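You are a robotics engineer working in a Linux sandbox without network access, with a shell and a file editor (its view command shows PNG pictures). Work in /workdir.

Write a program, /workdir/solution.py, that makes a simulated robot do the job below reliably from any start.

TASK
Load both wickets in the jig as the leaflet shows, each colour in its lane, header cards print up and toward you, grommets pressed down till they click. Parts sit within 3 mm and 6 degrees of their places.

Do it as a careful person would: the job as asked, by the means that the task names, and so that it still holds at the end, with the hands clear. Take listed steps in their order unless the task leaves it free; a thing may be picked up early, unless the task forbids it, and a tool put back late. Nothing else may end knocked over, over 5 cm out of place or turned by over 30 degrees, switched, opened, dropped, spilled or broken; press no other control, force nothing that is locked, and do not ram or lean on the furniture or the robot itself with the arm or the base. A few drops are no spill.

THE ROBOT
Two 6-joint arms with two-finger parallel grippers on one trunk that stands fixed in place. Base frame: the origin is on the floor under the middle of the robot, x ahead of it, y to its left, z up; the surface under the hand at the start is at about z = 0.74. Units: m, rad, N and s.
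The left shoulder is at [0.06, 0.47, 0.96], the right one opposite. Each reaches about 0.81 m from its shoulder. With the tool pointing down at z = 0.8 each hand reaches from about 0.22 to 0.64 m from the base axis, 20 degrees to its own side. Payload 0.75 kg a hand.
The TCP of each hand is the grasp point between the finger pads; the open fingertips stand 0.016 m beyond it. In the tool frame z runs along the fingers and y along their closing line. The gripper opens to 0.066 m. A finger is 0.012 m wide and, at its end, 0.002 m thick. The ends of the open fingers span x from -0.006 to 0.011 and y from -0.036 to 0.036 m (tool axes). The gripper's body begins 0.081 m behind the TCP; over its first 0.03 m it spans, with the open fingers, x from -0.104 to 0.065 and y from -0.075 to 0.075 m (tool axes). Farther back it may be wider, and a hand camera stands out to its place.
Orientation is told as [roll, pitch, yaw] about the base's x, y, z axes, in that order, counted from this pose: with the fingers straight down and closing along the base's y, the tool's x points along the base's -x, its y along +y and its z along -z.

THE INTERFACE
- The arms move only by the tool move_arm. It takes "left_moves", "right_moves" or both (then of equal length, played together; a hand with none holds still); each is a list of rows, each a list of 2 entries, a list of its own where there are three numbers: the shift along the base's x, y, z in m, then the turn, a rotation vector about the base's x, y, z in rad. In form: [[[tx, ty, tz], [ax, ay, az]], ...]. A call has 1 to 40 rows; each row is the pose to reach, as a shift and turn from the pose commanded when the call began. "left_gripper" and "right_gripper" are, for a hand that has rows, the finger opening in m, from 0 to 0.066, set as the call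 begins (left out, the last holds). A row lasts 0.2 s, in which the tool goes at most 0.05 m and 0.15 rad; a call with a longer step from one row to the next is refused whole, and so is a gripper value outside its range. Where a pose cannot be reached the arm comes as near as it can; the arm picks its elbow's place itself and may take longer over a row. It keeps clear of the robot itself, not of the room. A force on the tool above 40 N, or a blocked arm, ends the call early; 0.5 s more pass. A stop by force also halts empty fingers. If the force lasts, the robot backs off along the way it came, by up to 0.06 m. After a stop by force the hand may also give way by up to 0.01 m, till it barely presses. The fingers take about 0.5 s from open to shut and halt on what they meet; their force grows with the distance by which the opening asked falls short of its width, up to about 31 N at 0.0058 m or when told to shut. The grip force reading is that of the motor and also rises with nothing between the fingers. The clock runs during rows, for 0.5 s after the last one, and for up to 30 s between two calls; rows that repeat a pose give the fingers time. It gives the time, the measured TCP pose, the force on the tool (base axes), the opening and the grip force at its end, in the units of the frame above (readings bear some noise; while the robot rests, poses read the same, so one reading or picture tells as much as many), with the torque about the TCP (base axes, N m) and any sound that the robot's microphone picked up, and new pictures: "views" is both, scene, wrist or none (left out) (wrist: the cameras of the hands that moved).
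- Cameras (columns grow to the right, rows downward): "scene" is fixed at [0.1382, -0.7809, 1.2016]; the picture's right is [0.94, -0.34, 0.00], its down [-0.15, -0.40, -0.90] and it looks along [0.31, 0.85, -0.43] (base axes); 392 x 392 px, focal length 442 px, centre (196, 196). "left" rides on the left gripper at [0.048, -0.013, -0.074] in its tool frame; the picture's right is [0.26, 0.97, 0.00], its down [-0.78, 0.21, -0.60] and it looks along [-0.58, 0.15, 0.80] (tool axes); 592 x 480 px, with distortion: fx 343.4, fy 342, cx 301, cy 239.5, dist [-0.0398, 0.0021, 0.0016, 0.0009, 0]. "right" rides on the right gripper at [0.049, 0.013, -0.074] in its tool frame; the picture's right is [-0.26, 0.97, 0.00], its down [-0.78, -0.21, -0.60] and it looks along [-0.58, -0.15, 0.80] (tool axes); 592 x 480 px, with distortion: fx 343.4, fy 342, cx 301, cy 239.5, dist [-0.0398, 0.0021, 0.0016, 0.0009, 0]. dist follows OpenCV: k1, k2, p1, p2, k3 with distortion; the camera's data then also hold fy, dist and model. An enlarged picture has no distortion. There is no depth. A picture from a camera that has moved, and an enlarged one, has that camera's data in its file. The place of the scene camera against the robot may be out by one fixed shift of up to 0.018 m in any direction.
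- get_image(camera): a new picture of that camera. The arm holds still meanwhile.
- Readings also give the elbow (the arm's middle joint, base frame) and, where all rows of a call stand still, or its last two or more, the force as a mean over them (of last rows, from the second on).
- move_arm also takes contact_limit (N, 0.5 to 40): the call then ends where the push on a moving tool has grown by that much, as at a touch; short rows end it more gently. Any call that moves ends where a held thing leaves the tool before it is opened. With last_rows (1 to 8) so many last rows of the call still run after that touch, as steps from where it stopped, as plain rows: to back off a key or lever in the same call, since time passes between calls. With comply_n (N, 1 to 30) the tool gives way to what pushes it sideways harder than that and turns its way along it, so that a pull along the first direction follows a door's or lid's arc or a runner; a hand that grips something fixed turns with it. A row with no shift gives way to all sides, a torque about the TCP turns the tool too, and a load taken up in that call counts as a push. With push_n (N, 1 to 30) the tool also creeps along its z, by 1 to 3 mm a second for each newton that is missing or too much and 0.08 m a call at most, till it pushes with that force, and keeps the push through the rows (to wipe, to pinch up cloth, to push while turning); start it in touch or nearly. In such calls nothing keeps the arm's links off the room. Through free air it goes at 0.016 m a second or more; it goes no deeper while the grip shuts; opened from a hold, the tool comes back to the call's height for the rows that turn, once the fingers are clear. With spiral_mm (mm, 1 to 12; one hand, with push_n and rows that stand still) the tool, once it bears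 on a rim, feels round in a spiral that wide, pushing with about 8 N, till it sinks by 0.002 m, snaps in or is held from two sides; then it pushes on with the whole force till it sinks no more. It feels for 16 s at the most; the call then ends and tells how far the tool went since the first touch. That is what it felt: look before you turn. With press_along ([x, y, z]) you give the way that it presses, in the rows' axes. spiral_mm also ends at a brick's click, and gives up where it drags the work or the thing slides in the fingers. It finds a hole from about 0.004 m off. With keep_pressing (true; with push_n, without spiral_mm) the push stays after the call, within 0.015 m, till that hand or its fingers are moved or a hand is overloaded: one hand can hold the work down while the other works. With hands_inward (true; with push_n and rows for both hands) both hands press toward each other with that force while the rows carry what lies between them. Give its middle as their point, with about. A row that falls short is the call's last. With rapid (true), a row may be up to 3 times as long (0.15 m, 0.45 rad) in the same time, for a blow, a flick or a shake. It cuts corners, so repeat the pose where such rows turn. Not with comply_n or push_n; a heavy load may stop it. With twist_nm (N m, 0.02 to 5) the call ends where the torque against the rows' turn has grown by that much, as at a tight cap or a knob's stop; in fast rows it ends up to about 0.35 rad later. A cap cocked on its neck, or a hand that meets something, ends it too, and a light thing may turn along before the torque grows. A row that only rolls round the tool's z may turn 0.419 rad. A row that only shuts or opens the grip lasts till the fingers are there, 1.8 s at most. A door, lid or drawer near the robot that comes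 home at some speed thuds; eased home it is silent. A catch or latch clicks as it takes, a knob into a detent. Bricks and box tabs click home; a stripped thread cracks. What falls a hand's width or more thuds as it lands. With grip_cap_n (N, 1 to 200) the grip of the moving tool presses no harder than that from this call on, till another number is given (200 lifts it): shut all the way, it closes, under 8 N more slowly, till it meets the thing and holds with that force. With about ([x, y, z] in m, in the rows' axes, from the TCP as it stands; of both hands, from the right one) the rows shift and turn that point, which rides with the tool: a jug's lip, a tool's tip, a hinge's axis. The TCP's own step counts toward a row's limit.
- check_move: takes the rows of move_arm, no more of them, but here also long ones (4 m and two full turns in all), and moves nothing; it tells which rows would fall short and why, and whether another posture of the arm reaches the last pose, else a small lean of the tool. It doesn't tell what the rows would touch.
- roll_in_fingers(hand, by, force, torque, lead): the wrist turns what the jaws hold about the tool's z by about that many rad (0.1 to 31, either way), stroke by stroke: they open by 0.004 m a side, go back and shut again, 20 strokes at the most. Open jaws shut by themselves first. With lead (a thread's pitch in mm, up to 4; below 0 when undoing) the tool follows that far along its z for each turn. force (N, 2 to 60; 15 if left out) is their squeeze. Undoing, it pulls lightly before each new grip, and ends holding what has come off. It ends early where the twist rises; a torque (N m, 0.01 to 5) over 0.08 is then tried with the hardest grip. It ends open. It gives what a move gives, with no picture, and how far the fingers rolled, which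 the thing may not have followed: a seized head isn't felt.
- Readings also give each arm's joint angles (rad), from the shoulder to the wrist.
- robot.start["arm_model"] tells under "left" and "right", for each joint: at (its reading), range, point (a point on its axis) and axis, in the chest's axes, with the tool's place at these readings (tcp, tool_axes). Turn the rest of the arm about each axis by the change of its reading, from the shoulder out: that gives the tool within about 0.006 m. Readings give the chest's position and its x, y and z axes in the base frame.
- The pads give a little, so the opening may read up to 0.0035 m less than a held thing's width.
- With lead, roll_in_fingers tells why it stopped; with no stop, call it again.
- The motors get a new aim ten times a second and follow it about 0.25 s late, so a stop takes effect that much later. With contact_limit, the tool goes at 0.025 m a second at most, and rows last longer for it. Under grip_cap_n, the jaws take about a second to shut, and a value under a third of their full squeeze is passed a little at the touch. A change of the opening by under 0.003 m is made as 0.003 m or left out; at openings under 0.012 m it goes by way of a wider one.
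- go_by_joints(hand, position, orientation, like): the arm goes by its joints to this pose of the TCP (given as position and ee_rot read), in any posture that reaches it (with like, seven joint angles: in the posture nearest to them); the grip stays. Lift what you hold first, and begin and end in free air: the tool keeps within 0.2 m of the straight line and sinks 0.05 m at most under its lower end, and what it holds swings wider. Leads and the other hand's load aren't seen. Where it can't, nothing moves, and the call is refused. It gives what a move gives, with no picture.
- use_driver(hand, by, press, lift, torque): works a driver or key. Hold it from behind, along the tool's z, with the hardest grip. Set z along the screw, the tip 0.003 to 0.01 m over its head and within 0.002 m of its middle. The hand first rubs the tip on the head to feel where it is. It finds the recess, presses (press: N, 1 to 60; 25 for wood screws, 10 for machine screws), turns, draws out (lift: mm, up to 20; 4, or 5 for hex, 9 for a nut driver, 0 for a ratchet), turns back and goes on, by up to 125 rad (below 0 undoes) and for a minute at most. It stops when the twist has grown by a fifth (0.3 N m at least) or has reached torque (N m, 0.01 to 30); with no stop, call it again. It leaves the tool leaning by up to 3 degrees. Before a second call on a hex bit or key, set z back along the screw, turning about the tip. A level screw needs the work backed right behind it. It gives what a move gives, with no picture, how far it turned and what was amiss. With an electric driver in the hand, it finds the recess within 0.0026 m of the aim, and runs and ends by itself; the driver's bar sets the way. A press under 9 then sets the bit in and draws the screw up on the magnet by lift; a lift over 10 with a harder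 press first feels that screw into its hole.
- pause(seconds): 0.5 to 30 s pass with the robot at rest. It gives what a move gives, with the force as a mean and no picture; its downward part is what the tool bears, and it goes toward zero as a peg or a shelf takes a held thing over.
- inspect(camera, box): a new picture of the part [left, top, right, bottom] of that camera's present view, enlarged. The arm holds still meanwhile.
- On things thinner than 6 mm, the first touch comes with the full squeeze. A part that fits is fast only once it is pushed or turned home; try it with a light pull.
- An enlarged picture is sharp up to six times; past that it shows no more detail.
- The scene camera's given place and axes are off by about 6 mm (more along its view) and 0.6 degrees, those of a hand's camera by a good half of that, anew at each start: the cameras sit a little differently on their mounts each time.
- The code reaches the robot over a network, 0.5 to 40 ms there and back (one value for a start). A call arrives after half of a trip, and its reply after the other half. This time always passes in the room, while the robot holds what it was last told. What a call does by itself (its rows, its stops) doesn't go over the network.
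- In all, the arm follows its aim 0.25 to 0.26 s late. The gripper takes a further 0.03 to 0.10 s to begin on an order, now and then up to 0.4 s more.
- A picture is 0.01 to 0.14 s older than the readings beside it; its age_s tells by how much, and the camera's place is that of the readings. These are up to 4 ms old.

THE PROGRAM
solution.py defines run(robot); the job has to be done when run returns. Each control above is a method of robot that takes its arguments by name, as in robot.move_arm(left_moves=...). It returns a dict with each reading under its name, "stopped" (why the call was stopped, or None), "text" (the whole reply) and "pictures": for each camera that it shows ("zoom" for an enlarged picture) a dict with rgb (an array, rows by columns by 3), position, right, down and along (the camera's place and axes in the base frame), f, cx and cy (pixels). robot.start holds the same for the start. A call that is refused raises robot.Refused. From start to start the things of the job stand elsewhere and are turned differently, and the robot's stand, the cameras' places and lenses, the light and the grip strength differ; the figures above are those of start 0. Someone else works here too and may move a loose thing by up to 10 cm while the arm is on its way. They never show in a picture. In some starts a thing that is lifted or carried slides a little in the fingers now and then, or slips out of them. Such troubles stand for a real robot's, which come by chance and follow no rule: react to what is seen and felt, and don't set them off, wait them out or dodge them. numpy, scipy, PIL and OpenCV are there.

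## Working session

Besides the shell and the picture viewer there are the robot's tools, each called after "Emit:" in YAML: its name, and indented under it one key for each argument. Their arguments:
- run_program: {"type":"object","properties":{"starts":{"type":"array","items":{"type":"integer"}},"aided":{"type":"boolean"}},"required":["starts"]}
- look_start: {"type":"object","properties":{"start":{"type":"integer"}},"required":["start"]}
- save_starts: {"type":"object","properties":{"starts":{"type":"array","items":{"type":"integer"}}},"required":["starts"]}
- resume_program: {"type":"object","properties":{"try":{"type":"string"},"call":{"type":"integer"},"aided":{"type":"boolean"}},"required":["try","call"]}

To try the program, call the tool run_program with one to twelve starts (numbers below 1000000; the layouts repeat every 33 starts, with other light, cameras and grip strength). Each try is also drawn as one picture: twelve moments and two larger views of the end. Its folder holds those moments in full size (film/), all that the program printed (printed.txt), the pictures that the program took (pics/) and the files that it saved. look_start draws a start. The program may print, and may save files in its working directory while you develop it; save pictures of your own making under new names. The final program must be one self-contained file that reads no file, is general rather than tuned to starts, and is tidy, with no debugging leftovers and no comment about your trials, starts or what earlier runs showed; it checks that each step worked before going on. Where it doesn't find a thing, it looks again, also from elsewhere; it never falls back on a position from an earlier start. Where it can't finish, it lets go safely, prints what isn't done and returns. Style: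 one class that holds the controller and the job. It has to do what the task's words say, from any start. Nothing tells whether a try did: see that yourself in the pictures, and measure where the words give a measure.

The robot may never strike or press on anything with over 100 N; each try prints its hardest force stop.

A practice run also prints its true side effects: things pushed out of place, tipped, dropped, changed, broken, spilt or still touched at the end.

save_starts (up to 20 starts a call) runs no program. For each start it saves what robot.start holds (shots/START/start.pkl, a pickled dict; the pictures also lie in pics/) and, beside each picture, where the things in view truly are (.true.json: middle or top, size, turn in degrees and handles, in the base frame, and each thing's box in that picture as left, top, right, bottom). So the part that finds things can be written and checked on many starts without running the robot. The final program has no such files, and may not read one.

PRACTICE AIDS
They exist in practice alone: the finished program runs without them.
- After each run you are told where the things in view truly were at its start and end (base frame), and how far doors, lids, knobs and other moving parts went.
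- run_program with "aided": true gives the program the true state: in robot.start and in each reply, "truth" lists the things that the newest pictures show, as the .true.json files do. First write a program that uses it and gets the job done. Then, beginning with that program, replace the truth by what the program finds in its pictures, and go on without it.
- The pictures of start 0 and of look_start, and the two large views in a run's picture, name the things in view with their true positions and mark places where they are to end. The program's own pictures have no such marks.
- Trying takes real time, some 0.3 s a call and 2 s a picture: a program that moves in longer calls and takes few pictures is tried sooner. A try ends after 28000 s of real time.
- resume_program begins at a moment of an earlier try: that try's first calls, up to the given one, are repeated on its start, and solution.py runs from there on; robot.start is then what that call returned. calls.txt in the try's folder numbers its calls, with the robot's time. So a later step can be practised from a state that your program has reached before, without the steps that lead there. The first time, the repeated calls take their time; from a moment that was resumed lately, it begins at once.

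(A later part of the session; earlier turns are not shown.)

```bash
cd /workdir && wc -l dev/core.py && awk 'length>120 {print FILENAME":"FNR": "length}' dev/core.py | wc -l && cat dev/ed.py && cat dev/build.py && sed -n 1,420p dev/core.py
```

```text
1771 dev/core.py
43
import re
s=open('/workdir/dev/core.py').read()
def rep(a,b,n=1):
    global s
    assert s.count(a)>=1,a
    assert n!=1 or s.count(a)==1,('many',a)
    s=s.replace(a,b)
def method(name,new):
    global s
    m=re.search(r'(    @staticmethod\n)?    def %s\(.*?\n(?=\n    (def |@|# ---)|\n\ndef )'%name,s,re.S)
    assert m,name
    s=s[:m.start()]+new.strip('\n')+'\n'+s[m.end():] if new else s[:m.start()]+s[m.end()+1:]
def save():
    compile(s,'core','exec'); open('/workdir/dev/core.py','w').write(s); print(len(s.splitlines()),'lines')
import sys
s=open('/workdir/dev/core.py').read()
if len(sys.argv)>1: s+=open('/workdir/dev/harness.py').read()+open(f'/workdir/dev/{sys.argv[1]}.py').read()
if len(sys.argv)>2: s+='\nSTATE=%r\n'%[open(f'/workdir/dev/state_{a}.txt').read() for a in sys.argv[2:]]
compile(s,'solution.py','exec'); open('/workdir/solution.py','w').write(s); print('built',len(s.splitlines()),'lines')
"""Loads two wire wickets in the jig: wickets, backing cards, bag wads, header cards, grommets.

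Each arm first calibrates itself against the jig with its hand camera. From then on all poses are
in the jig's frame: the origin lies on the table under the middle between the two slots, x points
away from the robot and z up. Things are found by colour, measured by fitting their edges, and
measured again in the fingers before they are set in.
"""
from contextlib import suppress
from itertools import product
from types import SimpleNamespace as Record

import cv2
import numpy as np
from scipy.optimize import least_squares
from scipy.spatial.transform import Rotation

SIDES = ("left", "right")

# ---- The robot (m, rad) ----
UPPER_ARM, FOREARM, HAND, JOINT_AXES = (0.05955, 0.0, 0.3), 0.3, 0.1998, (2, 1, 1, 2, 1, 2)
# How far a joint's command must lead its reading against its load and its friction, at lift angles 0 and 1.
SAG = np.array([[0, -13.5, -5.5, 0, -1.5, 0], [0, -27.5, -5.5, 0, -1.5, 0]]) * 1e-3
PLAY = np.array([[1.3, 10, 2, 1.2, 0.3, 1.2], [1.3, 16, 2, 1.2, 0.3, 1.2]]) * 1e-3
STIFFNESS = np.array([43, 265, 227, 10, 37, 10])  # N m per rad
DOWN = np.diag([-1.0, 1.0, -1.0, 1.0])  # the tool pointing down and facing along x
TIP = np.array([0.0036, 0.0, 0.0151])  # midway between the fingertips, in the tool frame
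EYE = np.array([0.048, 0.0, -0.074])  # about where a hand's camera is
OPEN, TRUNK_FRONT, MOST_BEND, MOST_LEAN = 0.066, 0.15, 2.35, 0.92
# A finger's cross-sections from the tip up: z, x range, and y range beyond half the opening.
FINGER = np.array([[0.0151, -0.0013, 0.0085, 0.0, 0.0019],
                   [-0.0399, -0.0207, 0.0196, 0.0051, 0.0254],
                   [-0.0520, -0.0270, 0.0290, 0.0065, 0.0280],
                   [-0.0810, -0.0270, 0.0270, 0.0080, 0.0280]])

# ---- The things of the job (m); a flat part's origin lies under the middle between its holes ----
TABLE_Z, JIG_TOP, REST_TOP, SLOT_FLOOR, LANE_Y, LEG_Y = 0.74, 0.026, 0.014, 0.005, 0.052, 0.016
LEG_RADIUS, HOLE_RADIUS, BORE_RADIUS = 0.002, 0.003, 0.0021
CHAMFER, SQUASH = 0.001, 0.0046  # of a grommet: its rims, and the share by which a newton of grip flattens it
LEAFLET_SLOPE = np.radians(63)
RIBS = ((-0.116, -0.102), (0.004, 0.018), (0.088, 0.124))  # along a card rest
BOXES = {
    "pedestal": ((-0.200, -0.800, 0), (0.190, 0.800, 0.105)),  # the robot's own, which the hands must keep off
    "jig": ((-0.195, -0.100, 0), (0.045, 0.100, JIG_TOP)),
    "leaflet": ((0, -0.210, 0), (0.200, 0.210, 0.265)),
    "holder": ((-0.022, -0.032, 0), (0.022, 0.032, 0.026)),
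    "rest": ((-0.130, -0.018, 0), (0.130, 0.018, 0.003)),
    "wicket": ((-0.002, -0.018, 0), (0.002, 0.018, 0.082)),
    "backing": ((-0.170, -0.028, 0), (0.016, 0.028, 0.004)),
    "blue": ((-0.170, -0.028, 0), (0.016, 0.028, 0.014)),
    "pink": ((-0.170, -0.028, 0), (0.016, 0.028, 0.014)),
    "header": ((-0.026, -0.028, 0), (0.016, 0.028, 0.004)),
    "grommet": ((-0.007, -0.007, 0), (0.007, 0.007, 0.012)),
}
BOXES = {kind: np.array(box, float) for kind, box in BOXES.items()}
SQUEEZE = {"backing": 12, "header": 12, "grommet": 9}  # N; cards and rubber are held gently
DETOUR = 2.0  # what it costs to put a part down on its way, against the cost of an awkward hold
COUNTS = {"blue": 2, "pink": 2, "backing": 2, "header": 2, "holder": 2, "grommet": 4, "wicket": 2}
TABLE = np.array([[-0.42, -0.72], [0.32, 0.66]])  # where things are looked for
BEHIND_JIG = np.array([[0.06, -0.25], [0.32, 0.25]])  # where the leaflet's foot is looked for
WADS, CARDS = ("blue", "pink"), ("backing", "header")
FLAT = WADS + CARDS
LABEL = np.array([[0.024, -0.026, JIG_TOP], [0.041, 0.026, JIG_TOP]])  # about a lane's middle
SLOT = np.array([[-0.00275, -0.0184, JIG_TOP], [0.00275, 0.0184, JIG_TOP]])
# Colours against the table's: log red/green, log blue/green, least log brightness.
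COLOURS = {"jig": (0.25, -0.30, -0.9), "holder": (0.30, -0.28, -0.9), "rest": (0.28, -0.23, -0.9),
           "backing": (0.33, -0.38, -0.9), "blue": (-0.31, 0.28, -0.7), "pink": (0.35, 0.15, -0.6),
           "header": (0.06, 0.04, 0.2), "leaflet": (0.06, 0.04, 0.05), "grommet": (0.92, -0.03, -1.9)}


def frame(shift=(0, 0, 0), turn=(0, 0, 0)):
    """Pose matrices from shifts and rotation vectors."""
    shift, turn = np.broadcast_arrays(np.asarray(shift, float), np.asarray(turn, float))
    pose = np.zeros(shift.shape[:-1] + (4, 4))
    rotation = Rotation.from_rotvec(np.array(turn).reshape(-1, 3)).as_matrix()
    pose[..., :3, :3] = rotation.reshape(shift.shape + (3,))
    pose[..., :3, 3] = shift
    pose[..., 3, 3] = 1
    return pose


def spin(axis, angle):
    """Pose matrices that turn about one coordinate axis."""
    pose = np.tile(np.eye(4), np.shape(angle) + (1, 1))
    i, j = (axis + 1) % 3, (axis + 2) % 3
    pose[..., i, i] = pose[..., j, j] = np.cos(angle)
    pose[..., j, i] = np.sin(angle)
    pose[..., i, j] = -pose[..., j, i]
    return pose


def twist(pose):
    """Shifts and rotation vectors of pose matrices, six numbers each."""
    turn = Rotation.from_matrix(pose[..., :3, :3].reshape(-1, 3, 3)).as_rotvec()
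    return np.concatenate([pose[..., :3, 3], turn.reshape(pose.shape[:-2] + (3,))], -1)


def inverse(pose):
    result = np.array(pose)
    result[..., :3, :3] = np.swapaxes(pose[..., :3, :3], -1, -2)
    result[..., :3, 3] = -np.einsum("...ij,...j->...i", result[..., :3, :3], pose[..., :3, 3])
    return result


def apply(pose, points):
    """Carries one point, or a list of points, by one pose or by many."""
    points = np.asarray(points, pose.dtype)
    if points.ndim == 1:
        return pose[..., :3, :3] @ points + pose[..., :3, 3]
    return points @ np.swapaxes(pose[..., :3, :3], -1, -2) + pose[..., None, :3, 3]


def raised(pose, height):
    return frame((0, 0, height)) @ pose


def length(vectors):
    return np.linalg.norm(vectors, axis=-1)


def heading(pose):
    return np.arctan2(pose[..., 1, 0], pose[..., 0, 0])


def wrap(angle):
    return (angle + np.pi) % (2 * np.pi) - np.pi


def grid(*axes):
    """All combinations of the given values, one per row."""
    return np.stack(np.meshgrid(*axes, indexing="ij"), -1).reshape(-1, len(axes))


def corners(box):
    return grid(*np.transpose(box))


def middle_of(kind, pose):
    return apply(pose, BOXES[kind].mean(0))


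def grounded(kind, pose):
    """A part's pose shifted till its middle is over the origin and it touches the ground."""
    points = apply(pose, corners(BOXES[kind]))
    return frame(-np.append(points.mean(0)[:2], points[:, 2].min())) @ pose


def seats(kind):
    """The ways in which a part can rest on a level top, the steadiest first."""
    tilts = {"wicket": (np.pi / 2, 0), "grommet": (0, np.pi / 2)}.get(kind, [0])
    return [grounded(kind, spin(1, tilt)) for tilt in tilts]


def levelled(kind, pose):
    """A flat part's pose once its high side has come down."""
    points = apply(pose, corners(BOXES[kind]))
    return frame(np.append(points.mean(0)[:2], points[:, 2].min()), (0, 0, heading(pose))) @ seats(kind)[0]


def planes(points):
    """The six outward planes of a block whose eight corners are ordered as by corners()."""
    block, result = points.reshape(2, 2, 2, 3), []
    for axis, end in product(range(3), range(2)):
        face = block.take(end, axis).reshape(4, 3)
        normal = np.cross(face[3] - face[0], face[2] - face[1])
        normal *= np.sign(normal @ (face.mean(0) - points.mean(0))) / length(normal)
        result.append(np.append(normal, -(face @ normal).max()))
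    return np.array(result)


def blocks(kind):
    """The corners of the convex blocks that make up a thing."""
    points = corners(BOXES[kind])
    if kind == "leaflet":
        points[:4, 0] = points[:4, 2] / np.tan(LEAFLET_SLOPE)
    if kind == "rest":
        return [points] + [grid(rib, BOXES[kind][:, 1], (0, REST_TOP)) for rib in RIBS]
    if kind == "wicket":
        return [points * (1, LEG_RADIUS / points[-1, 1], 1) + (0, y, 0) for y in (LEG_Y, -LEG_Y)]
    return [points]


def solids_of(things):
    """The planes of all blocks of these things."""
    return np.array([planes(apply(thing.pose, block)) for thing in things for block in blocks(thing.kind)]).reshape(-1, 6, 4)


def finger_blocks(opening):
    """The corners of the blocks that make up both fingers, in the tool frame."""
    return np.array([[(cut[1 + i], side * (opening / 2 + cut[3 + j]), cut[0])
                      for i, j, cut in product(range(2), range(2), FINGER[n:n + 2])]
                     for n, side in product(range(len(FINGER) - 1), (1, -1))])


def hidden(eye, points, solids):
    """Which points lie behind any of the solids, as seen from the eye."""
    if not len(solids):
        return np.zeros(len(points), bool)
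    height = solids[..., :3] @ eye + solids[..., 3]
    rate = np.einsum("spk,nk->nsp", solids[..., :3], points - eye)
    crossing = -height / np.where(abs(rate) < 1e-12, 1e-12, rate)
    enter = np.where(rate < 0, crossing, 0).max(-1)
    leave = np.where(rate >= 0, crossing, 0.99).min(-1)
    return (enter < leave).any(-1)


def ground(spots, solids):
    """The height of the table, or of the highest solid, at each spot."""
    heights = np.zeros(spots.shape[:-1])
    for solid in solids:
        up = solid[:, 2] > -1e-9
        levels = -(spots[..., :2] @ solid[:, :2].T + solid[:, 3]) / np.where(up, np.maximum(solid[:, 2], 1e-9), solid[:, 2])
        top, bottom = levels[..., up].min(-1), levels[..., ~up].max(-1)
        heights = np.where(top > bottom, np.maximum(heights, top), heights)
    return heights


def ring(centre, radius, count=16):
    """A level circle as a list of short segments."""
    angle = np.linspace(0, 2 * np.pi, count + 1)
    radius *= 1 + (np.pi / count) ** 2 / 2  # the segments' middles lie on the circle
    points = np.add(centre, radius * np.stack([np.cos(angle), np.sin(angle), 0 * angle], -1))
    return list(zip(points, points[1:]))


def rod_sides(start, end, radius, eye):
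    """The two outlines of a cylinder as seen from the eye."""
    start, end = np.array(start, float), np.array(end, float)
    across = np.cross(end - start, eye - start)
    across *= radius / (length(across) + 1e-12)
    return [(start + across, end + across), (start - across, end - across)]


def box_edges(box, eye):
    """The edges of a box that the eye can see; a box without height gives its four sides."""
    facing = np.array([eye < box[0], eye > box[1]])
    edges = []
    for axis, i, j in product(range(3), range(2), range(2)):
        u, v = (axis + 1) % 3, (axis + 2) % 3
        if box[1, axis] > box[0, axis] and (facing[i, u] or facing[j, v]):
            edge = box.copy()
            edge[:, u], edge[:, v] = box[i, u], box[j, v]
            edges.append(edge)
    return list(np.unique(edges, axis=0)) if edges else []


def outline(kind, eye):
    """The segments that a thing shows to the eye, in the thing's frame."""
    if kind == "fingers":
        return [block[[a, b]] for block in finger_blocks(OPEN)[:2] for a, b in ((0, 1), (0, 4), (6, 7))]
    if kind == "leaflet":
        return [blocks(kind)[0][[a, b]] for a, b in ((0, 1), (0, 2), (2, 3))]
    top = BOXES[kind][1, 2]
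    if kind == "wicket":
        legs = [((0, y, 0.004), (0, y, top - LEG_RADIUS)) for y in (LEG_Y, -LEG_Y)]
        edges = rod_sides((0, -0.013, LEG_RADIUS), (0, 0.013, LEG_RADIUS), LEG_RADIUS, eye)
        for foot, head in legs:
            sides = rod_sides(foot, head, LEG_RADIUS, eye)
            across = sides[0][1] - head
            up = np.cross(eye - head, across) / length(eye - head)
            up *= np.sign(up[2])
            arc = [head + np.cos(a) * across + np.sin(a) * up for a in np.linspace(0, np.pi, 7)]
            bend = [(0, foot[1], LEG_RADIUS) + np.cos(a) * across * np.sign(across[1] * foot[1]) - np.sin(a) * up
                    for a in np.linspace(0, np.pi / 2, 5)]
            edges += sides + list(zip(arc, arc[1:])) + list(zip(bend, bend[1:]))
        return edges
    if kind == "grommet":
        radius = BOXES[kind][1, 0]
        face, rim, far_rim = abs(top * (eye[2] < top / 2) - np.array([top, top - CHAMFER, CHAMFER]))
        edges = rod_sides((0, 0, rim), (0, 0, far_rim), radius, eye) + ring((0, 0, rim), radius, 24)
        edges += [edge for edge in ring((0, 0, far_rim), radius, 24) if (edge[0] + edge[1])[:2] @ eye[:2] > 0]
        if not 0 < eye[2] < top:
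            edges += ring((0, 0, face), radius - CHAMFER, 12) + ring((0, 0, face), BORE_RADIUS, 12)
        return edges
    edges = box_edges(BOXES[kind], eye)
    if kind in FLAT:
        edges += ring((0, LEG_Y, top), HOLE_RADIUS) + ring((0, -LEG_Y, top), HOLE_RADIUS)
    if kind == "jig":
        for y in (LANE_Y, -LANE_Y):
            edges += box_edges(LABEL + (0, y, 0), eye)
            far = -np.sign(eye[0]) * SLOT[1, 0]  # a slot's far side shows two edges, so it is left out
            edges += [edge for edge in box_edges(SLOT + (0, y, 0), eye) if not (edge[:, 0] == far).all()]
    return edges


def project(view, points):
    """Pixels of points that are given in the camera's frame."""
    return points[..., :2] / np.maximum(points[..., 2:], 1e-3) * view.focal + view.centre


def silhouette(view, camera, solids):
    """Which pixels of a view show any of the solids; camera is the camera's pose in their frame."""
    rows, columns = view.image.shape[:2]
    pixels = grid(np.arange(1.5, rows, 4), np.arange(1.5, columns, 4))[:, ::-1]
    rays = np.column_stack([(pixels - view.centre) / view.focal, np.ones(len(pixels))])
    covered = hidden(camera[:3, 3], apply(camera, rays), solids)
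    return cv2.resize(covered.reshape(rows // 4, -1).astype(np.float32), (columns, rows)) > 0.5


def sample(image, pixels):
    """Interpolated values of an image; zero outside it."""
    flat = np.ascontiguousarray(pixels, np.float32).reshape(-1, pixels.shape[-2], 2)
    return cv2.remap(image, flat, None, cv2.INTER_LINEAR).reshape(pixels.shape[:-1] + image.shape[2:])


class Trouble(Exception):
    """A step didn't work."""


class WicketLoader:
    """The controller and the job."""

    def __init__(self, robot):
        self.robot = robot
        self.failures = (Trouble, robot.Refused, ValueError, IndexError, cv2.error)  # the last ones: a failed fit or plan
        self.random = np.random.default_rng(0)
        self.arms = [self.describe_arm(side, robot.start) for side in SIDES]
        self.things, self.lanes, self.places = [], [], []
        self.active, self.last_seen, self.snaps = self.arms[0], np.zeros(3), 0
        self.patience = 70  # how many more patches of the table may be searched
        self.read(robot.start)

    # ---------------------------------------------------------------- kinematics

    @staticmethod
    def describe_arm(side, start):
        """What is known of an arm before its calibration."""
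        model, picture = start["arm_model"][side], start["pictures"][side]
        joints = [0, 1, 3, 4, 5, 6]
        mirror = -1 if side == "left" else 1
        tool = frame(start[side + "_position"], Rotation.from_euler("xyz", start[side + "_ee_rot"]).as_rotvec())
        axes = Rotation.from_matrix(np.transpose([picture[key] for key in ("right", "down", "along")]))
        mount = inverse(tool @ DOWN) @ frame(picture["position"], axes.as_rotvec())
        centre = np.array([picture["cx"], picture["cy"]]) - 0.5
        lens = np.array([[picture["f"], 0, centre[0]], [0, picture["fy"], centre[1]], [0, 0, 1]])
        ideal = np.array([[picture["f"], 0, centre[0]], [0, picture["f"], centre[1]], [0, 0, 1]])
        rectify = cv2.initUndistortRectifyMap(lens, np.array(picture["dist"], float), None, ideal,
                                              picture["rgb"].shape[1::-1], cv2.CV_32FC1)
        return Record(side=side, outward=-mirror, joints=joints, signs=np.array([mirror, 1, 1, mirror, 1, mirror]),
                      limits=np.array(model["range"])[joints],
                      shoulder=np.add(model["point"][1], start["chest position"]),
                      base=frame((0, 0, -TABLE_Z)), offsets=np.zeros(6), mount=mount, given_mount=mount,
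                      focal=picture["f"], centre=centre, rectify=rectify, table_colour=None,
                      command=None, ways=np.zeros(6), held=None, grip=None, width=0.0, sightings=[], shunned=[])

    @staticmethod
    def links(arm, q):
        """The frames of the six joints and of the tool in the base frame."""
        steps = [arm.shoulder, (0, 0, 0), UPPER_ARM, (0, 0, FOREARM), (0, 0, 0), (0, 0, 0)]
        pose, result = np.eye(4), []
        for joint, (step, axis) in enumerate(zip(steps, JOINT_AXES)):
            turn = spin(axis, q[..., joint])
            turn[..., :3, 3] = step
            pose = pose @ turn
            result.append(pose)
        return result + [pose @ frame((0, 0, HAND))]

    def jacobian(self, arm, q, point=(0, 0, 0)):
        """How a point of the tool shifts and the tool turns with each joint, in the base frame."""
        *links, tool = self.links(arm, q)
        axes = np.array([link[:3, axis] for link, axis in zip(links, JOINT_AXES)])
        levers = apply(tool, point) - np.array([link[:3, 3] for link in links])
        return np.vstack([np.cross(axes, levers).T, axes.T])

    def tool(self, arm, q=None):
        """The tool's true pose at these joint readings, or at the present ones."""
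        return arm.base @ self.links(arm, (arm.q if q is None else q) + arm.offsets)[-1]

    @staticmethod
    def joints_for(arm, poses):
        """Joint readings that give these true tool poses, and the room (rad) left to the arm's limits."""
        poses = inverse(arm.base) @ poses
        x, y, z = np.moveaxis(poses[..., :3, 3] - HAND * poses[..., :3, 2] - arm.shoulder, -1, 0)
        upper, crank = length(UPPER_ARM), np.arctan2(UPPER_ARM[0], UPPER_ARM[2])
        cosine = (x * x + y * y + z * z - upper ** 2 - FOREARM ** 2) / (2 * upper * FOREARM)
        bend = np.arccos(np.clip(cosine, -1, np.cos(0.2)))
        swing = np.arctan2(y, x)
        lift = np.arctan2(np.hypot(x, y), z) - np.arctan2(FOREARM * np.sin(bend), upper + FOREARM * np.cos(bend))
        wrist = spin(1, -lift - bend) @ spin(2, -swing) @ poses
        q = np.stack([swing, lift - crank, bend + crank, np.arctan2(wrist[..., 1, 2], wrist[..., 0, 2]),
                      np.arccos(np.clip(wrist[..., 2, 2], -1, 1)), np.arctan2(wrist[..., 2, 1], -wrist[..., 2, 0])], -1)
        q = q - arm.offsets
        room = np.minimum(q - arm.limits[:, 0], arm.limits[:, 1] - q).min(-1)
        room = np.minimum.reduce([room, np.cos(0.2) - cosine + 0.02, q[..., 4] - 0.25, 1.9 - abs(q[..., 3]),
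                                  MOST_BEND - q[..., 2], 3 * (x + arm.shoulder[0] - TRUNK_FRONT)])
        return np.clip(q, arm.limits[:, 0] + 0.02, arm.limits[:, 1] - 0.02), room - 0.02

    def read(self, reply):
        """Takes over the readings of a reply; the joint and tool readings are weighed together."""
        self.reply = reply
        self.snaps += any(sound in str(reply.get("heard")) for sound in ("snap", "click"))
        weights = np.repeat([1 / 0.00013, 1 / 0.0006], 3)
        for arm in self.arms:
            q = np.array(reply[arm.side + "_joint angles"])[arm.joints] * arm.signs
            tool, jacobian = self.links(arm, q)[-1], self.jacobian(arm, q) * weights[:, None]
            turn = Rotation.from_euler("xyz", reply[arm.side + "_ee_rot"]).as_matrix() @ (DOWN @ inverse(tool))[:3, :3]
            error = np.append(reply[arm.side + "_position"] - tool[:3, 3], Rotation.from_matrix(turn).as_rotvec())
            arm.q = q + np.linalg.solve(jacobian.T @ jacobian + np.eye(6) / 0.0006 ** 2, jacobian.T @ (error * weights))
            arm.opening = reply[arm.side + "_gripper_width"]
            if arm.held:
                arm.held.pose = self.tool(arm) @ arm.grip
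        return reply

    # ---------------------------------------------------------------- motion

    @staticmethod
    def lead(q, ways):
        """How far the command must be ahead of joints that move these ways."""
        sag, play = (table[0] + np.clip(q[1], -0.3, 1.2) * (table[1] - table[0]) for table in (SAG, PLAY))
        return sag + ways * play

    def anchor(self, arm):
        """Makes the commanded pose known by commanding the present one outright."""
        command = arm.q + self.lead(arm.q, 0)
        pose = self.links(arm, command)[-1]
        arm.command, arm.ways = arm.q, np.zeros(6)
        with suppress(self.robot.Refused):
            self.read(self.robot.go_by_joints(
                hand=arm.side, position=pose[:3, 3].tolist(),
                orientation=Rotation.from_matrix((pose @ DOWN)[:3, :3]).as_euler("xyz").tolist(),
                like=list(self.reply[arm.side + "_joint angles"])))
```

```bash
cd /workdir && sed -n 420,830p dev/core.py
```

```text
                like=list(self.reply[arm.side + "_joint angles"])))
            arm.command = command

    def follow(self, arm, waypoints, stride=0.04, opening=None, **options):
        """Commands the joint waypoints in turn, at most stride m a row."""
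        rows, last = [], arm.command
        for waypoint in waypoints:
            poses = self.links(arm, np.linspace(last, waypoint, 9))[-1]
            steps = twist(inverse(poses[:-1]) @ poses[1:])
            count = 8 * max(length(steps[:, :3]).max() / stride, length(steps[:, 3:]).max() / (3.2 * stride))
            rows += list(np.linspace(last, waypoint, max(1, int(np.ceil(count))) + 1)[1:])
            last = waypoint
        if opening is not None:
            options[arm.side + "_gripper"] = float(opening)
        while rows:
            start = self.links(arm, arm.command)[-1]
            poses = self.links(arm, np.array(rows[:40]))[-1]
            turns = twist(poses @ inverse(start))[:, 3:]
            count = int(np.argmax(np.append(length(turns) > 2.6, True)))
            moves = [[(pose[:3, 3] - start[:3, 3]).tolist(), turn.tolist()] for pose, turn in zip(poses, turns[:count])]
            self.read(self.robot.move_arm(**{arm.side + "_moves": moves}, **options))
            arm.command, rows = rows[count - 1], rows[count:]
            if self.reply["stopped"]:
                reason = self.reply["stopped"]
                if arm.held and "left the tool" in reason:
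                    self.lose(arm)
                self.anchor(arm)
                raise Trouble(f"the {arm.side} arm was stopped: {reason}")

    def commands(self, arm, path, extra=0.0):
        """The commands that take the joints from where they are through these readings."""
        commands = []
        for last, q in zip([arm.q, *path], path):
            arm.ways = np.where(abs(q - last) > 0.0003, np.sign(q - last), arm.ways)
            commands += [last + self.lead(last, arm.ways) + extra] * (not commands) + [q + self.lead(q, arm.ways) + extra]
        return commands

    def glide(self, arm, pose, stride=0.008, opening=None):
        """Moves the tool straight to a pose. What the command leads by beyond the rule is kept up."""
        start = self.tool(arm)
        step = twist(inverse(start) @ pose)
        count = int(max(length(step[:3]), length(step[3:]) / 5) / stride) + 1
        shares = np.arange(1, count + 1)[:, None] / count
        path = self.joints_for(arm, start @ frame(shares * step[:3], shares * step[3:]))[0]
        commands = self.commands(arm, path, np.clip(arm.command - arm.q - self.lead(arm.q, arm.ways), -0.012, 0.012))
        self.follow(arm, commands + commands[-1:] * 2, opening=opening)

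    def rise(self, arm, height, stride=0.008, opening=None):
        """Moves the tool straight up, or down."""
        self.glide(arm, raised(self.tool(arm), height), stride, opening)

    def nod(self, arm, height):
        """Lifts or lowers the tool by the shoulder alone, so that the shoulder's friction can't throw it off sideways."""
        before, step = self.lead(arm.q, arm.ways), np.zeros(6)
        step[1] = height / self.jacobian(arm, arm.q)[2, 1]
        arm.ways[1] = np.sign(step[1])
        self.follow(arm, [arm.command + step + self.lead(arm.q, arm.ways) - before] * 2, 0.008)

    def miss(self, arm, pose, point):
        """The shift of a point that rides with the tool, and the turn, still needed to reach a tool pose."""
        tool = self.tool(arm)
        return np.append(apply(pose, point) - apply(tool, point), twist(pose @ inverse(tool))[3:])

    def settle(self, arm, pose, point=TIP):
        """Brings the tool to within a few millimetres of a pose in free air."""
        for attempt in range(7):
            miss = self.miss(arm, pose, point)
            if length(miss[:3]) < 0.0025 + 0.0003 * attempt and length(miss[3:]) < 0.02:
                return
            if attempt == 3:
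                self.anchor(arm)
            self.glide(arm, pose)
        raise Trouble(f"the {arm.side} arm stays off its aim")

    def correction(self, arm, pose, point):
        """A step of the joints with little friction against a point's level miss, at the price of a slight lean."""
        light, weights, step = [0, 3, 4, 5], np.array([1, 1, 0, 0.02, 0.02, 0.1]), np.zeros(6)
        miss = self.miss(arm, pose, point).reshape(2, 3) @ arm.base[:3, :3]
        jacobian = self.jacobian(arm, arm.q, point)[:, light]
        step[light] = np.linalg.lstsq(jacobian * weights[:, None], miss.ravel() * weights, None)[0]
        arm.ways = np.where(abs(step) > 0.0003, np.sign(step), arm.ways)
        return 0.7 * np.clip(step, -0.02, 0.02)

    def trim(self, arm, pose, point, tolerance, attempts=12):
        """Takes out a point's level miss."""
        for attempt in range(attempts):
            if length(self.miss(arm, pose, point)[:2]) < tolerance * (1 + attempt / 12):
                return
            self.follow(arm, [arm.command + self.correction(arm, pose, point)] * 2)

    def sink(self, arm, pose, point, stride=0.002):
        """Lowers the tool till a point is at a pose's height. False if it stays above."""
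        for _ in range(3):
            if self.miss(arm, pose, point)[2] < -0.001:
                self.rise(arm, self.miss(arm, pose, point)[2], stride)
        return self.miss(arm, pose, point)[2] > -0.002

    def approach(self, arm, pose, point, tolerance):
        """Comes down on a pose in small steps, so that all joints are under way and a point is on its line."""
        self.settle(arm, raised(pose, 0.008), point)
        for height, slack in ((0.004, 1.6), (0, 1)):
            self.rise(arm, min(self.miss(arm, pose, point)[2] + height, -0.001), 0.002)
            self.trim(arm, pose, point, slack * tolerance)

    def set_fingers(self, arm, opening, squeeze=200):
        self.follow(arm, [arm.command] * 3, opening=opening, grip_cap_n=squeeze)

    # ---------------------------------------------------------------- collisions

    def of_kind(self, *kinds):
        return [thing for thing in self.things if thing.kind in kinds]

    def solids(self, without=()):
        """The solids of all known things but the given ones."""
        return solids_of(thing for thing in self.things if not any(thing is other for other in without))

    @staticmethod
    def hand_spheres(opening):
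        """Spheres (x, y, z, radius) that cover the gripper, in the tool frame."""
        spheres = []
        for rise in (0.001, 0.004, 0.009, 0.015, 0.023, 0.033, 0.046, 0.062, 0.080):
            z = TIP[2] - rise
            front, rear, inner, outer = (np.interp(-z, -FINGER[:, 0], column) for column in FINGER[:, 1:].T)
            radius = (outer - inner) / 2
            for x, side in product(np.linspace(front + radius, rear - radius, 3), (1, -1)):
                spheres.append((x, side * (opening / 2 + inner + radius), z, radius))
        spheres += [(x, y, -0.096, 0.020) for x, y in grid((-0.014, 0.014), np.linspace(-0.061, 0.061, 7))]
        spheres += [(0.054, y, -0.083, 0.016) for y in (-0.015, 0, 0.015)] + [(0.035, 0, -0.09, 0.01)]
        spheres += [(x, y, -0.118, 0.025) for x, y in grid((-0.085, -0.06), (-0.008, 0.008))]
        spheres += [(0, 0, z, 0.042) for z in (-0.135, -0.17, -0.205)]
        return np.array(spheres)

    @staticmethod
    def part_spheres(kind, pose):
        """Spheres that cover a part at this pose."""
        low, high = BOXES[kind]
        radius = (high - low).min() / 2
        spots = [np.linspace(a + radius, b - radius, 1 + int(np.ceil((b - a - 2 * radius) / 0.012 - 1e-6)))
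                 for a, b in zip(low, high)]
        centres = apply(pose, grid(*spots))
        return np.column_stack([centres, np.full(len(centres), radius)])

    @staticmethod
    def clearance(poses, spheres, solids, floor=0.0):
        """The least gap between the spheres, carried by each pose, and the solids or the floor."""
        centres = apply(poses.astype(np.float32), spheres[:, :3])
        gap = centres[..., 2] - floor
        bounds = corners([centres.reshape(-1, 3).min(0), centres.reshape(-1, 3).max(0)])
        for solid in solids.astype(np.float32):
            if (bounds @ solid[:, :3].T + solid[:, 3]).min(0).max() < 0.07:
                gap = np.minimum(gap, np.maximum.reduce([centres @ plane[:3] + plane[3] for plane in solid]))
        return (gap - spheres[:, 3]).min(-1)

    def travel(self, arm, goal, opening=None):
        """Goes through free air to these joint readings, rising as far as the way needs."""
        spheres = self.hand_spheres(max(arm.opening, opening or 0))
        if arm.held:
            spheres = np.vstack([spheres, self.part_spheres(arm.held.kind, arm.grip)])
        solids = self.solids(without=[arm.held])
        ends = self.tool(arm, np.array([arm.q, goal]))
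        best = None
        for height in (0, 0.06, 0.09, 0.12, 0.15, 0.18, 0.22, 0.26):
            raised = frame(np.outer(np.maximum(height - ends[:, 2, 3], 0), (0, 0, 1))) @ ends
            high = [q if np.allclose(pose, end) else self.joints_for(arm, pose)[0]
                    for q, pose, end in zip((arm.q, goal), raised, ends)]
            gap = self.clearance(self.tool(arm, np.linspace(*high, 40)), spheres, solids).min()
            if best is None or gap > best[0] + 0.002:
                best = gap, high
            if gap > 0.025:
                break
        route = [arm.q, *best[1], goal]
        route = [q for last, q in zip(route, route[1:]) if abs(q - last).max() > 1e-6] + [goal]
        self.follow(arm, self.commands(arm, route), 0.025 if arm.held else 0.045, opening)

    def park(self, arm):
        """Takes an arm out of the way, high on its own side."""
        pose = arm.base @ frame((0.27, arm.outward * 0.52, TABLE_Z + 0.26)) @ DOWN
        goal = self.joints_for(arm, pose)[0]
        if abs(goal - arm.q).max() > 0.15:
            self.travel(arm, goal)

    def take_turn(self, arm):
        """Parks the other arm, so that this one has the table to itself."""
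        for other in self.arms:
            if other is not arm:
                self.park(other)
        self.active = arm

    # ---------------------------------------------------------------- pictures

    def look(self, arm):
        """A rectified picture from the hand's camera, with what is needed to measure in it."""
        self.follow(arm, [arm.command], views="wrist")
        picture = self.reply["pictures"][arm.side]
        image = cv2.remap(picture["rgb"].astype(np.float32), *arm.rectify, cv2.INTER_CUBIC, borderMode=cv2.BORDER_REPLICATE)
        view = Record(arm=arm, q=arm.q, opening=arm.opening, image=cv2.GaussianBlur(image, (0, 0), 0.7),
                      focal=arm.focal, centre=arm.centre, camera=self.tool(arm) @ arm.mount, masked=False)
        self.mask_fingers(view)
        return view

    @staticmethod
    def mask_fingers(view):
        """Notes which pixels of a view show the room, not the fingers."""
        fingers = np.array([planes(block) for block in finger_blocks(view.opening)])
        view.free = cv2.erode(np.float32(~silhouette(view, view.arm.mount, fingers)), np.ones((9, 9)), borderValue=0)

    def mask_known(self, view):
        """Blanks out the leaflet and the edges of all known things in a view, lest they pass for a lost thing."""
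        solids, view.masked = self.solids(), True
        view.free *= cv2.erode(np.float32(~silhouette(view, view.camera, solids_of(self.of_kind("leaflet")))), np.ones((15, 15)))
        for thing in self.things:
            points = self.visible_edges(view, thing.kind, thing.pose, solids, 2)[0]
            for column, row in project(view, apply(inverse(view.camera) @ thing.pose, points)):
                cv2.circle(view.free, (round(column), round(row)), 2, 0, -1)

    def learn_table_colour(self, view):
        """Takes the commonest near-grey colour on the table as the camera's white balance."""
        arm = view.arm
        spots = apply(arm.base, grid(np.arange(0.22, 0.6, 0.004), np.arange(-0.4, 0.5, 0.004), [TABLE_Z]))
        pixels = project(view, apply(inverse(view.camera), spots))
        shades = np.log(sample(view.image, pixels[None])[0][sample(view.free, pixels[None])[0] > 0.9] + 4)
        tints = shades[:, [0, 2]] - shades[:, 1:2]
        counts, reds, blues = np.histogram2d(*tints.T, np.arange(-0.2, 0.14, 0.01))
        red, blue = np.unravel_index(cv2.GaussianBlur(counts, (0, 0), 1.5).argmax(), counts.shape)
        common = length(tints - (reds[red] + 0.005, blues[blue] + 0.005)) < 0.035
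        arm.table_colour = np.percentile(shades[common], 60, axis=0).astype(np.float32)

    @staticmethod
    def likeness(view, kind):
        """How well each pixel has the thing's colour, from -1 to 1; 0 where the fingers are."""
        red, green, blue = cv2.split(np.log(np.maximum(view.image, 0) + 4) - view.arm.table_colour)
        want_red, want_blue, darkest = COLOURS[kind]
        red, blue, strength = red - green, blue - green, float(np.hypot(want_red, want_blue))
        along, across = (red * want_red + blue * want_blue) / strength, (red * want_blue - blue * want_red) / strength
        glare = np.clip((view.image.min(-1) - 190) / 50, 0, 1) * (kind in WADS)
        miss = np.maximum(0.55 * strength * (1 - glare) - along, 0) + np.maximum(along - 1.3 * strength - 0.05, 0)
        miss = (miss / 0.06) ** 2 + (across / (0.1 if darkest > 0 else 0.05 + 0.12 * strength) / (1 + glare)) ** 2
        miss += (np.minimum(green - darkest, 0) / 0.1) ** 2
        return (2 * np.exp(-miss / 2) - 1) * view.free

    @staticmethod
    def edge_field(image, free):
        """Per pixel, the direction of any edge as a doubled-angle vector of length up to 1."""
        dx, dy = (cv2.Sobel(image, cv2.CV_32F, *order, scale=1 / 8) for order in ((1, 0), (0, 1)))
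        xx, yy, xy = ((a * b) @ np.ones(3, np.float32) for a, b in ((dx, dx), (dy, dy), (dx, dy)))
        return np.dstack([xx - yy, 2 * xy]) * (free / (xx + yy + 60))[..., None]

    # ---------------------------------------------------------------- measuring

    @staticmethod
    def visible_edges(view, kind, pose, solids, spacing):
        """Points on a thing's visible edges, about spacing pixels apart, and the edges' directions."""
        eye = view.camera[:3, 3]
        local_eye = apply(inverse(pose), eye)
        points, directions = [np.zeros((0, 3))], [np.zeros((0, 3))]
        for start, end in outline(kind, local_eye):
            span, distance = length(end - start), length((start + end) / 2 - local_eye)
            slant = np.sqrt(max(1 - ((end - start) @ ((start + end) / 2 - local_eye) / span / distance) ** 2, 0))
            count = max(1, int(span * slant / distance * view.focal / spacing))
            points.append(start + np.outer((np.arange(count) + 0.5) / count, end - start))
            directions.append(np.tile((end - start) / span, (count, 1)))
        points, directions = np.vstack(points), np.vstack(directions)
        seen = ~hidden(eye, apply(pose, points), solids)
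        return points[seen], directions[seen]

    def locate(self, kind, guess, views, spread, pivot=None, without=()):
        """Fits a thing's edges to the views.

        spread holds the six standard deviations of the guess along and about the pivot's axes.
        The result tells the pose, the share of visible edge points that met an edge (support),
        their number, the share of the top that has the right colour, and the fit's information.
        """
        pivot = guess @ frame(BOXES[kind].mean(0)) if pivot is None else pivot
        spread, seat = np.asarray(spread, float), inverse(pivot) @ guess
        solids = self.solids(without) if kind != "fingers" else np.zeros((0, 6, 4))
        clues = [self.clues(view, kind, guess, solids) for view in views]
        shifts = self.random.normal(size=(1500, 6)) * spread
        shifts[0] = 0
        for blur, scatter in ((6, 0.3), (3, 0.12), (2, 0.05), (1.2, 0)):
            poses = pivot @ frame(shifts[:, :3], shifts[:, 3:]) @ seat
            score = sum(self.agreement(clue, poses, blur) for clue in clues)
            score = score / max(score.max(), 1e-6) - 0.004 * ((shifts / spread) ** 2).sum(1)
            best = shifts[np.argsort(-score)[:40]]
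            shifts = np.repeat(best, 20, 0)
            shifts += self.random.normal(size=shifts.shape) * spread * scatter * (np.arange(len(shifts)) % 20 > 0)[:, None]
        fits = [self.refine(kind, clues, pivot, seat, shift, spread, solids) for shift in (best[0], best[12], np.zeros(6))]
        return max(fits, key=lambda fit: fit.merit)

    def clues(self, view, kind, pose, solids):
        """What one view offers for finding a thing near this pose."""
        eye, (low, high) = view.camera[:3, 3], BOXES.get(kind, (0, 0))
        free = view.free if kind != "fingers" else cv2.erode(np.ones_like(view.free), np.ones((9, 9)), borderValue=0)
        points, directions = self.visible_edges(view, kind, pose, solids, 12)
        clue = Record(view=view, free=free, points=points, directions=directions, colour=None)
        if kind == "wicket":  # the glints along the wire would pass for its edges
            clue.view = Record(**{**vars(view), "image": cv2.morphologyEx(view.image, cv2.MORPH_OPEN, np.ones((5, 5)))})
        if kind == "wicket" and not view.arm.held and (view.masked or pose[2, 2] < 0.7):  # dropped wire is known by being thin
            size = 2 * int(3 * LEG_RADIUS * view.focal / length(middle_of(kind, pose) - eye)) + 3
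            clue.thin = view.image - cv2.medianBlur(np.uint8(np.clip(view.image, 0, 255)), size)
            contrast = cv2.blur(clue.thin ** 2 @ np.ones(3, np.float32), (3, 3))
            clue.colour = (contrast - 60) / (contrast + 60) * free
            face = np.vstack([grid([0], [LEG_Y, -LEG_Y], np.linspace(0.008, 0.078, 10)),
                              grid([0], np.linspace(-0.012, 0.012, 5), [LEG_RADIUS])])
        elif kind in COLOURS and kind != "leaflet" and view.arm.table_colour is not None:
            inset = np.linspace(0.2, 0.8, 4) if kind == "grommet" else np.linspace(0.06, 0.94, 6)
            clue.colour, face = self.likeness(view, kind), low + grid(inset, inset, [1]) * (high - low)
        if clue.colour is not None:
            clue.face = face[~hidden(eye, apply(pose, face), solids)]
            clue.colour = clue.colour if len(clue.face) else None
        clue.field = self.edge_field(clue.view.image, free)
        return clue

    @staticmethod
    def agreement(clue, poses, blur):
        """How well a view's edges and colours agree with each of the poses."""
        if not len(clue.points):
            return np.zeros(len(poses))
        poses = (inverse(clue.view.camera) @ poses).astype(np.float32)
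        pixels = project(clue.view, apply(poses, clue.points))
        du, dv = np.moveaxis(project(clue.view, apply(poses, clue.points + 0.001 * clue.directions)) - pixels, -1, 0)
        field = sample(cv2.GaussianBlur(clue.field, (0, 0), blur), pixels)
        score = ((field[..., 0] * (dv * dv - du * du) - field[..., 1] * 2 * du * dv) / (du * du + dv * dv + 1e-9)).sum(1)
        score *= 1 + blur / 2
        if clue.colour is not None:
            colour = sample(cv2.GaussianBlur(clue.colour, (0, 0), blur / 2), project(clue.view, apply(poses, clue.face)))
            score += 0.4 * len(clue.points) * colour.mean(1)
        return score

    def refine(self, kind, clues, pivot, seat, shift, spread, solids):
        """Draws a pose onto the nearest edges by robust least squares."""
        pose = pivot @ frame(shift[:3], shift[3:]) @ seat
        edges = [self.visible_edges(clue.view, kind, pose, solids, 5) for clue in clues]
        for reach in (5, 3, 2, 2):
            moved = pivot @ frame(shift[:3], shift[3:])
            found = [self.edge_offsets(clue, moved @ seat, *edge, moved[:3, 3], reach) for clue, edge in zip(clues, edges)]
            slopes, offsets, weights = (np.concatenate(column) for column in zip(*found))
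            slopes = (slopes.reshape(-1, 2, 3) @ pivot[:3, :3]).reshape(-1, 6)
            step = np.zeros(6)
            for _ in range(5):
                weighted = slopes.T * weights / (1 + ((slopes @ step - offsets) / (0.25 * reach)) ** 2)
                step = np.linalg.solve(weighted @ slopes + np.diag(spread ** -2), weighted @ offsets - shift / spread ** 2)
            shift = shift + step
        pose = pivot @ frame(shift[:3], shift[3:]) @ seat
        colours = [sample(clue.colour, project(clue.view, apply(inverse(clue.view.camera) @ pose, clue.face))[None])[0]
                   for clue in clues if clue.colour is not None]
        colours = np.concatenate(colours + [[]])
        met = (weights > 0) & (abs(slopes @ step - offsets) < 1)
        support, colour = met.sum() / max(len(met), 1), np.mean(colours[colours != 0] > 0) if colours.any() else 1.0
        if kind == "wicket" and colours.any():  # its edges are faint, so its thinness counts as much
            support = (support + colour ** 2) / 2
        return Record(pose=pose, support=support, count=len(met), merit=(2 * support - 1) * len(met), pivot=moved,
                      colour=colour, shown=np.sum(colours > 0) / max(len(colours), 1), information=weighted @ slopes)

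    @staticmethod
    def edge_offsets(clue, pose, points, directions, centre, reach):
        """For edge points in view: how their pixels move with the pose, and the way to the picture's edge."""
        view = clue.view
        local = apply(inverse(view.camera) @ pose, points)
        pixels = project(view, local)
        along = project(view, apply(inverse(view.camera) @ pose, points + 1e-4 * directions)) - pixels
        normals = along[:, ::-1] * (1, -1) / (length(along)[:, None] + 1e-12)
        steps = np.arange(-reach - 1, reach + 1.1, 0.5)
        lines = pixels[:, None] + normals[:, None] * steps[:, None]
        seen = (local[:, 2] > 0.02) & (sample(clue.free, lines).min(1) > 0.5) if len(points) else []
        if not np.any(seen):
            return np.zeros((0, 6)), np.zeros(0), np.zeros(0)
        profile = sample(view.image, lines[seen])
        strength = length(profile[:, 2:] - profile[:, :-2])
        before, at, after = strength[:, :-2], strength[:, 1:-1], strength[:, 2:]
        peaks = at * (at >= before) * (at > after) * np.exp(-0.5 * (steps[2:-2] / reach) ** 2)
        best = np.arange(len(peaks)), peaks.argmax(1)
        bend = np.minimum(before[best] - 2 * at[best] + after[best], -1e-6)
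        offsets = steps[2:-2][best[1]] + np.clip(0.25 * (before[best] - after[best]) / bend, -0.5, 0.5)
        weights = np.clip((at[best] - 4) / 12, 0, 1) * (peaks[best] > 0)
        local, normals = local[seen], normals[seen]
        slope = np.column_stack([normals, -(normals * local[:, :2]).sum(1) / local[:, 2]]) * view.focal / local[:, 2:]
        slope = slope @ view.camera[:3, :3].T
        return np.hstack([slope, np.cross(apply(pose, points[seen]) - centre, slope)]), offsets, weights

    def candidates(self, kind, views, area, height, most, without=()):
        """Level poses, best first, at which a thing's colour and size show in the area (low and high x, y)."""
        box = BOXES[kind] * ((0.06, 1, 0) if kind == "leaflet" else 1)  # the leaflet is known by its foot
        cell = 0.002 if kind == "grommet" else 0.003
        xs, ys = (np.arange(low, high, cell) for low, high in np.transpose(area))
        spots = grid(xs, ys, [height + box[1, 2]])
        solids = self.solids(without)
        total, seen = np.zeros((2, len(xs), len(ys)), np.float32)
        coarse = grid(xs[::3], ys[::3], [height + box[1, 2]])
        for view in views:
            local = apply(inverse(view.camera), spots)
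            pixels = project(view, local).reshape(len(xs), len(ys), 2)
            clear = np.float32(~hidden(view.camera[:3, 3], coarse, solids)).reshape(len(xs[::3]), -1)
            weight = cv2.resize(clear, (len(ys), len(xs))) * ((0.35 / length(local)) ** 3).reshape(total.shape)
            total += weight * sample(self.likeness(view, kind), pixels)
            seen += weight * sample(view.free, pixels)
        evidence = total / (seen + 0.05)
        half, rim = (box[1, :2] - box[0, :2]) / 2, 0.007
        size = int(np.ceil((length(half) + rim) / cell))
        offsets = grid(np.arange(-size, size + 1) * cell, np.arange(-size, size + 1) * cell, [0])
        best, turn = np.full((2,) + total.shape, -9.0)
        for angle in [0] if kind == "grommet" else np.radians(np.arange(-90, 90, 4)):
            outside = (abs(apply(spin(2, -angle), offsets)[:, :2]) - half).max(1).reshape(2 * size + 1, -1)
            inner, outer = outside < 0, (outside > 0.001) & (outside < rim)
            kernel = np.float32(0.6 * inner / inner.sum() - 0.4 * outer / outer.sum())
            score = cv2.filter2D(evidence, -1, kernel, borderType=cv2.BORDER_CONSTANT)
            turn[score > best], best = angle, np.maximum(best, score)
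        poses, spots = [], spots.reshape(total.shape + (3,))
        while len(poses) < most and best.max() > 0.2:
            peak = np.unravel_index(best.argmax(), best.shape)
            pose = frame(spots[peak], (0, 0, turn[peak]))
            poses.append(pose @ frame(-np.append(box[:, :2].mean(0), box[1, 2])))
```

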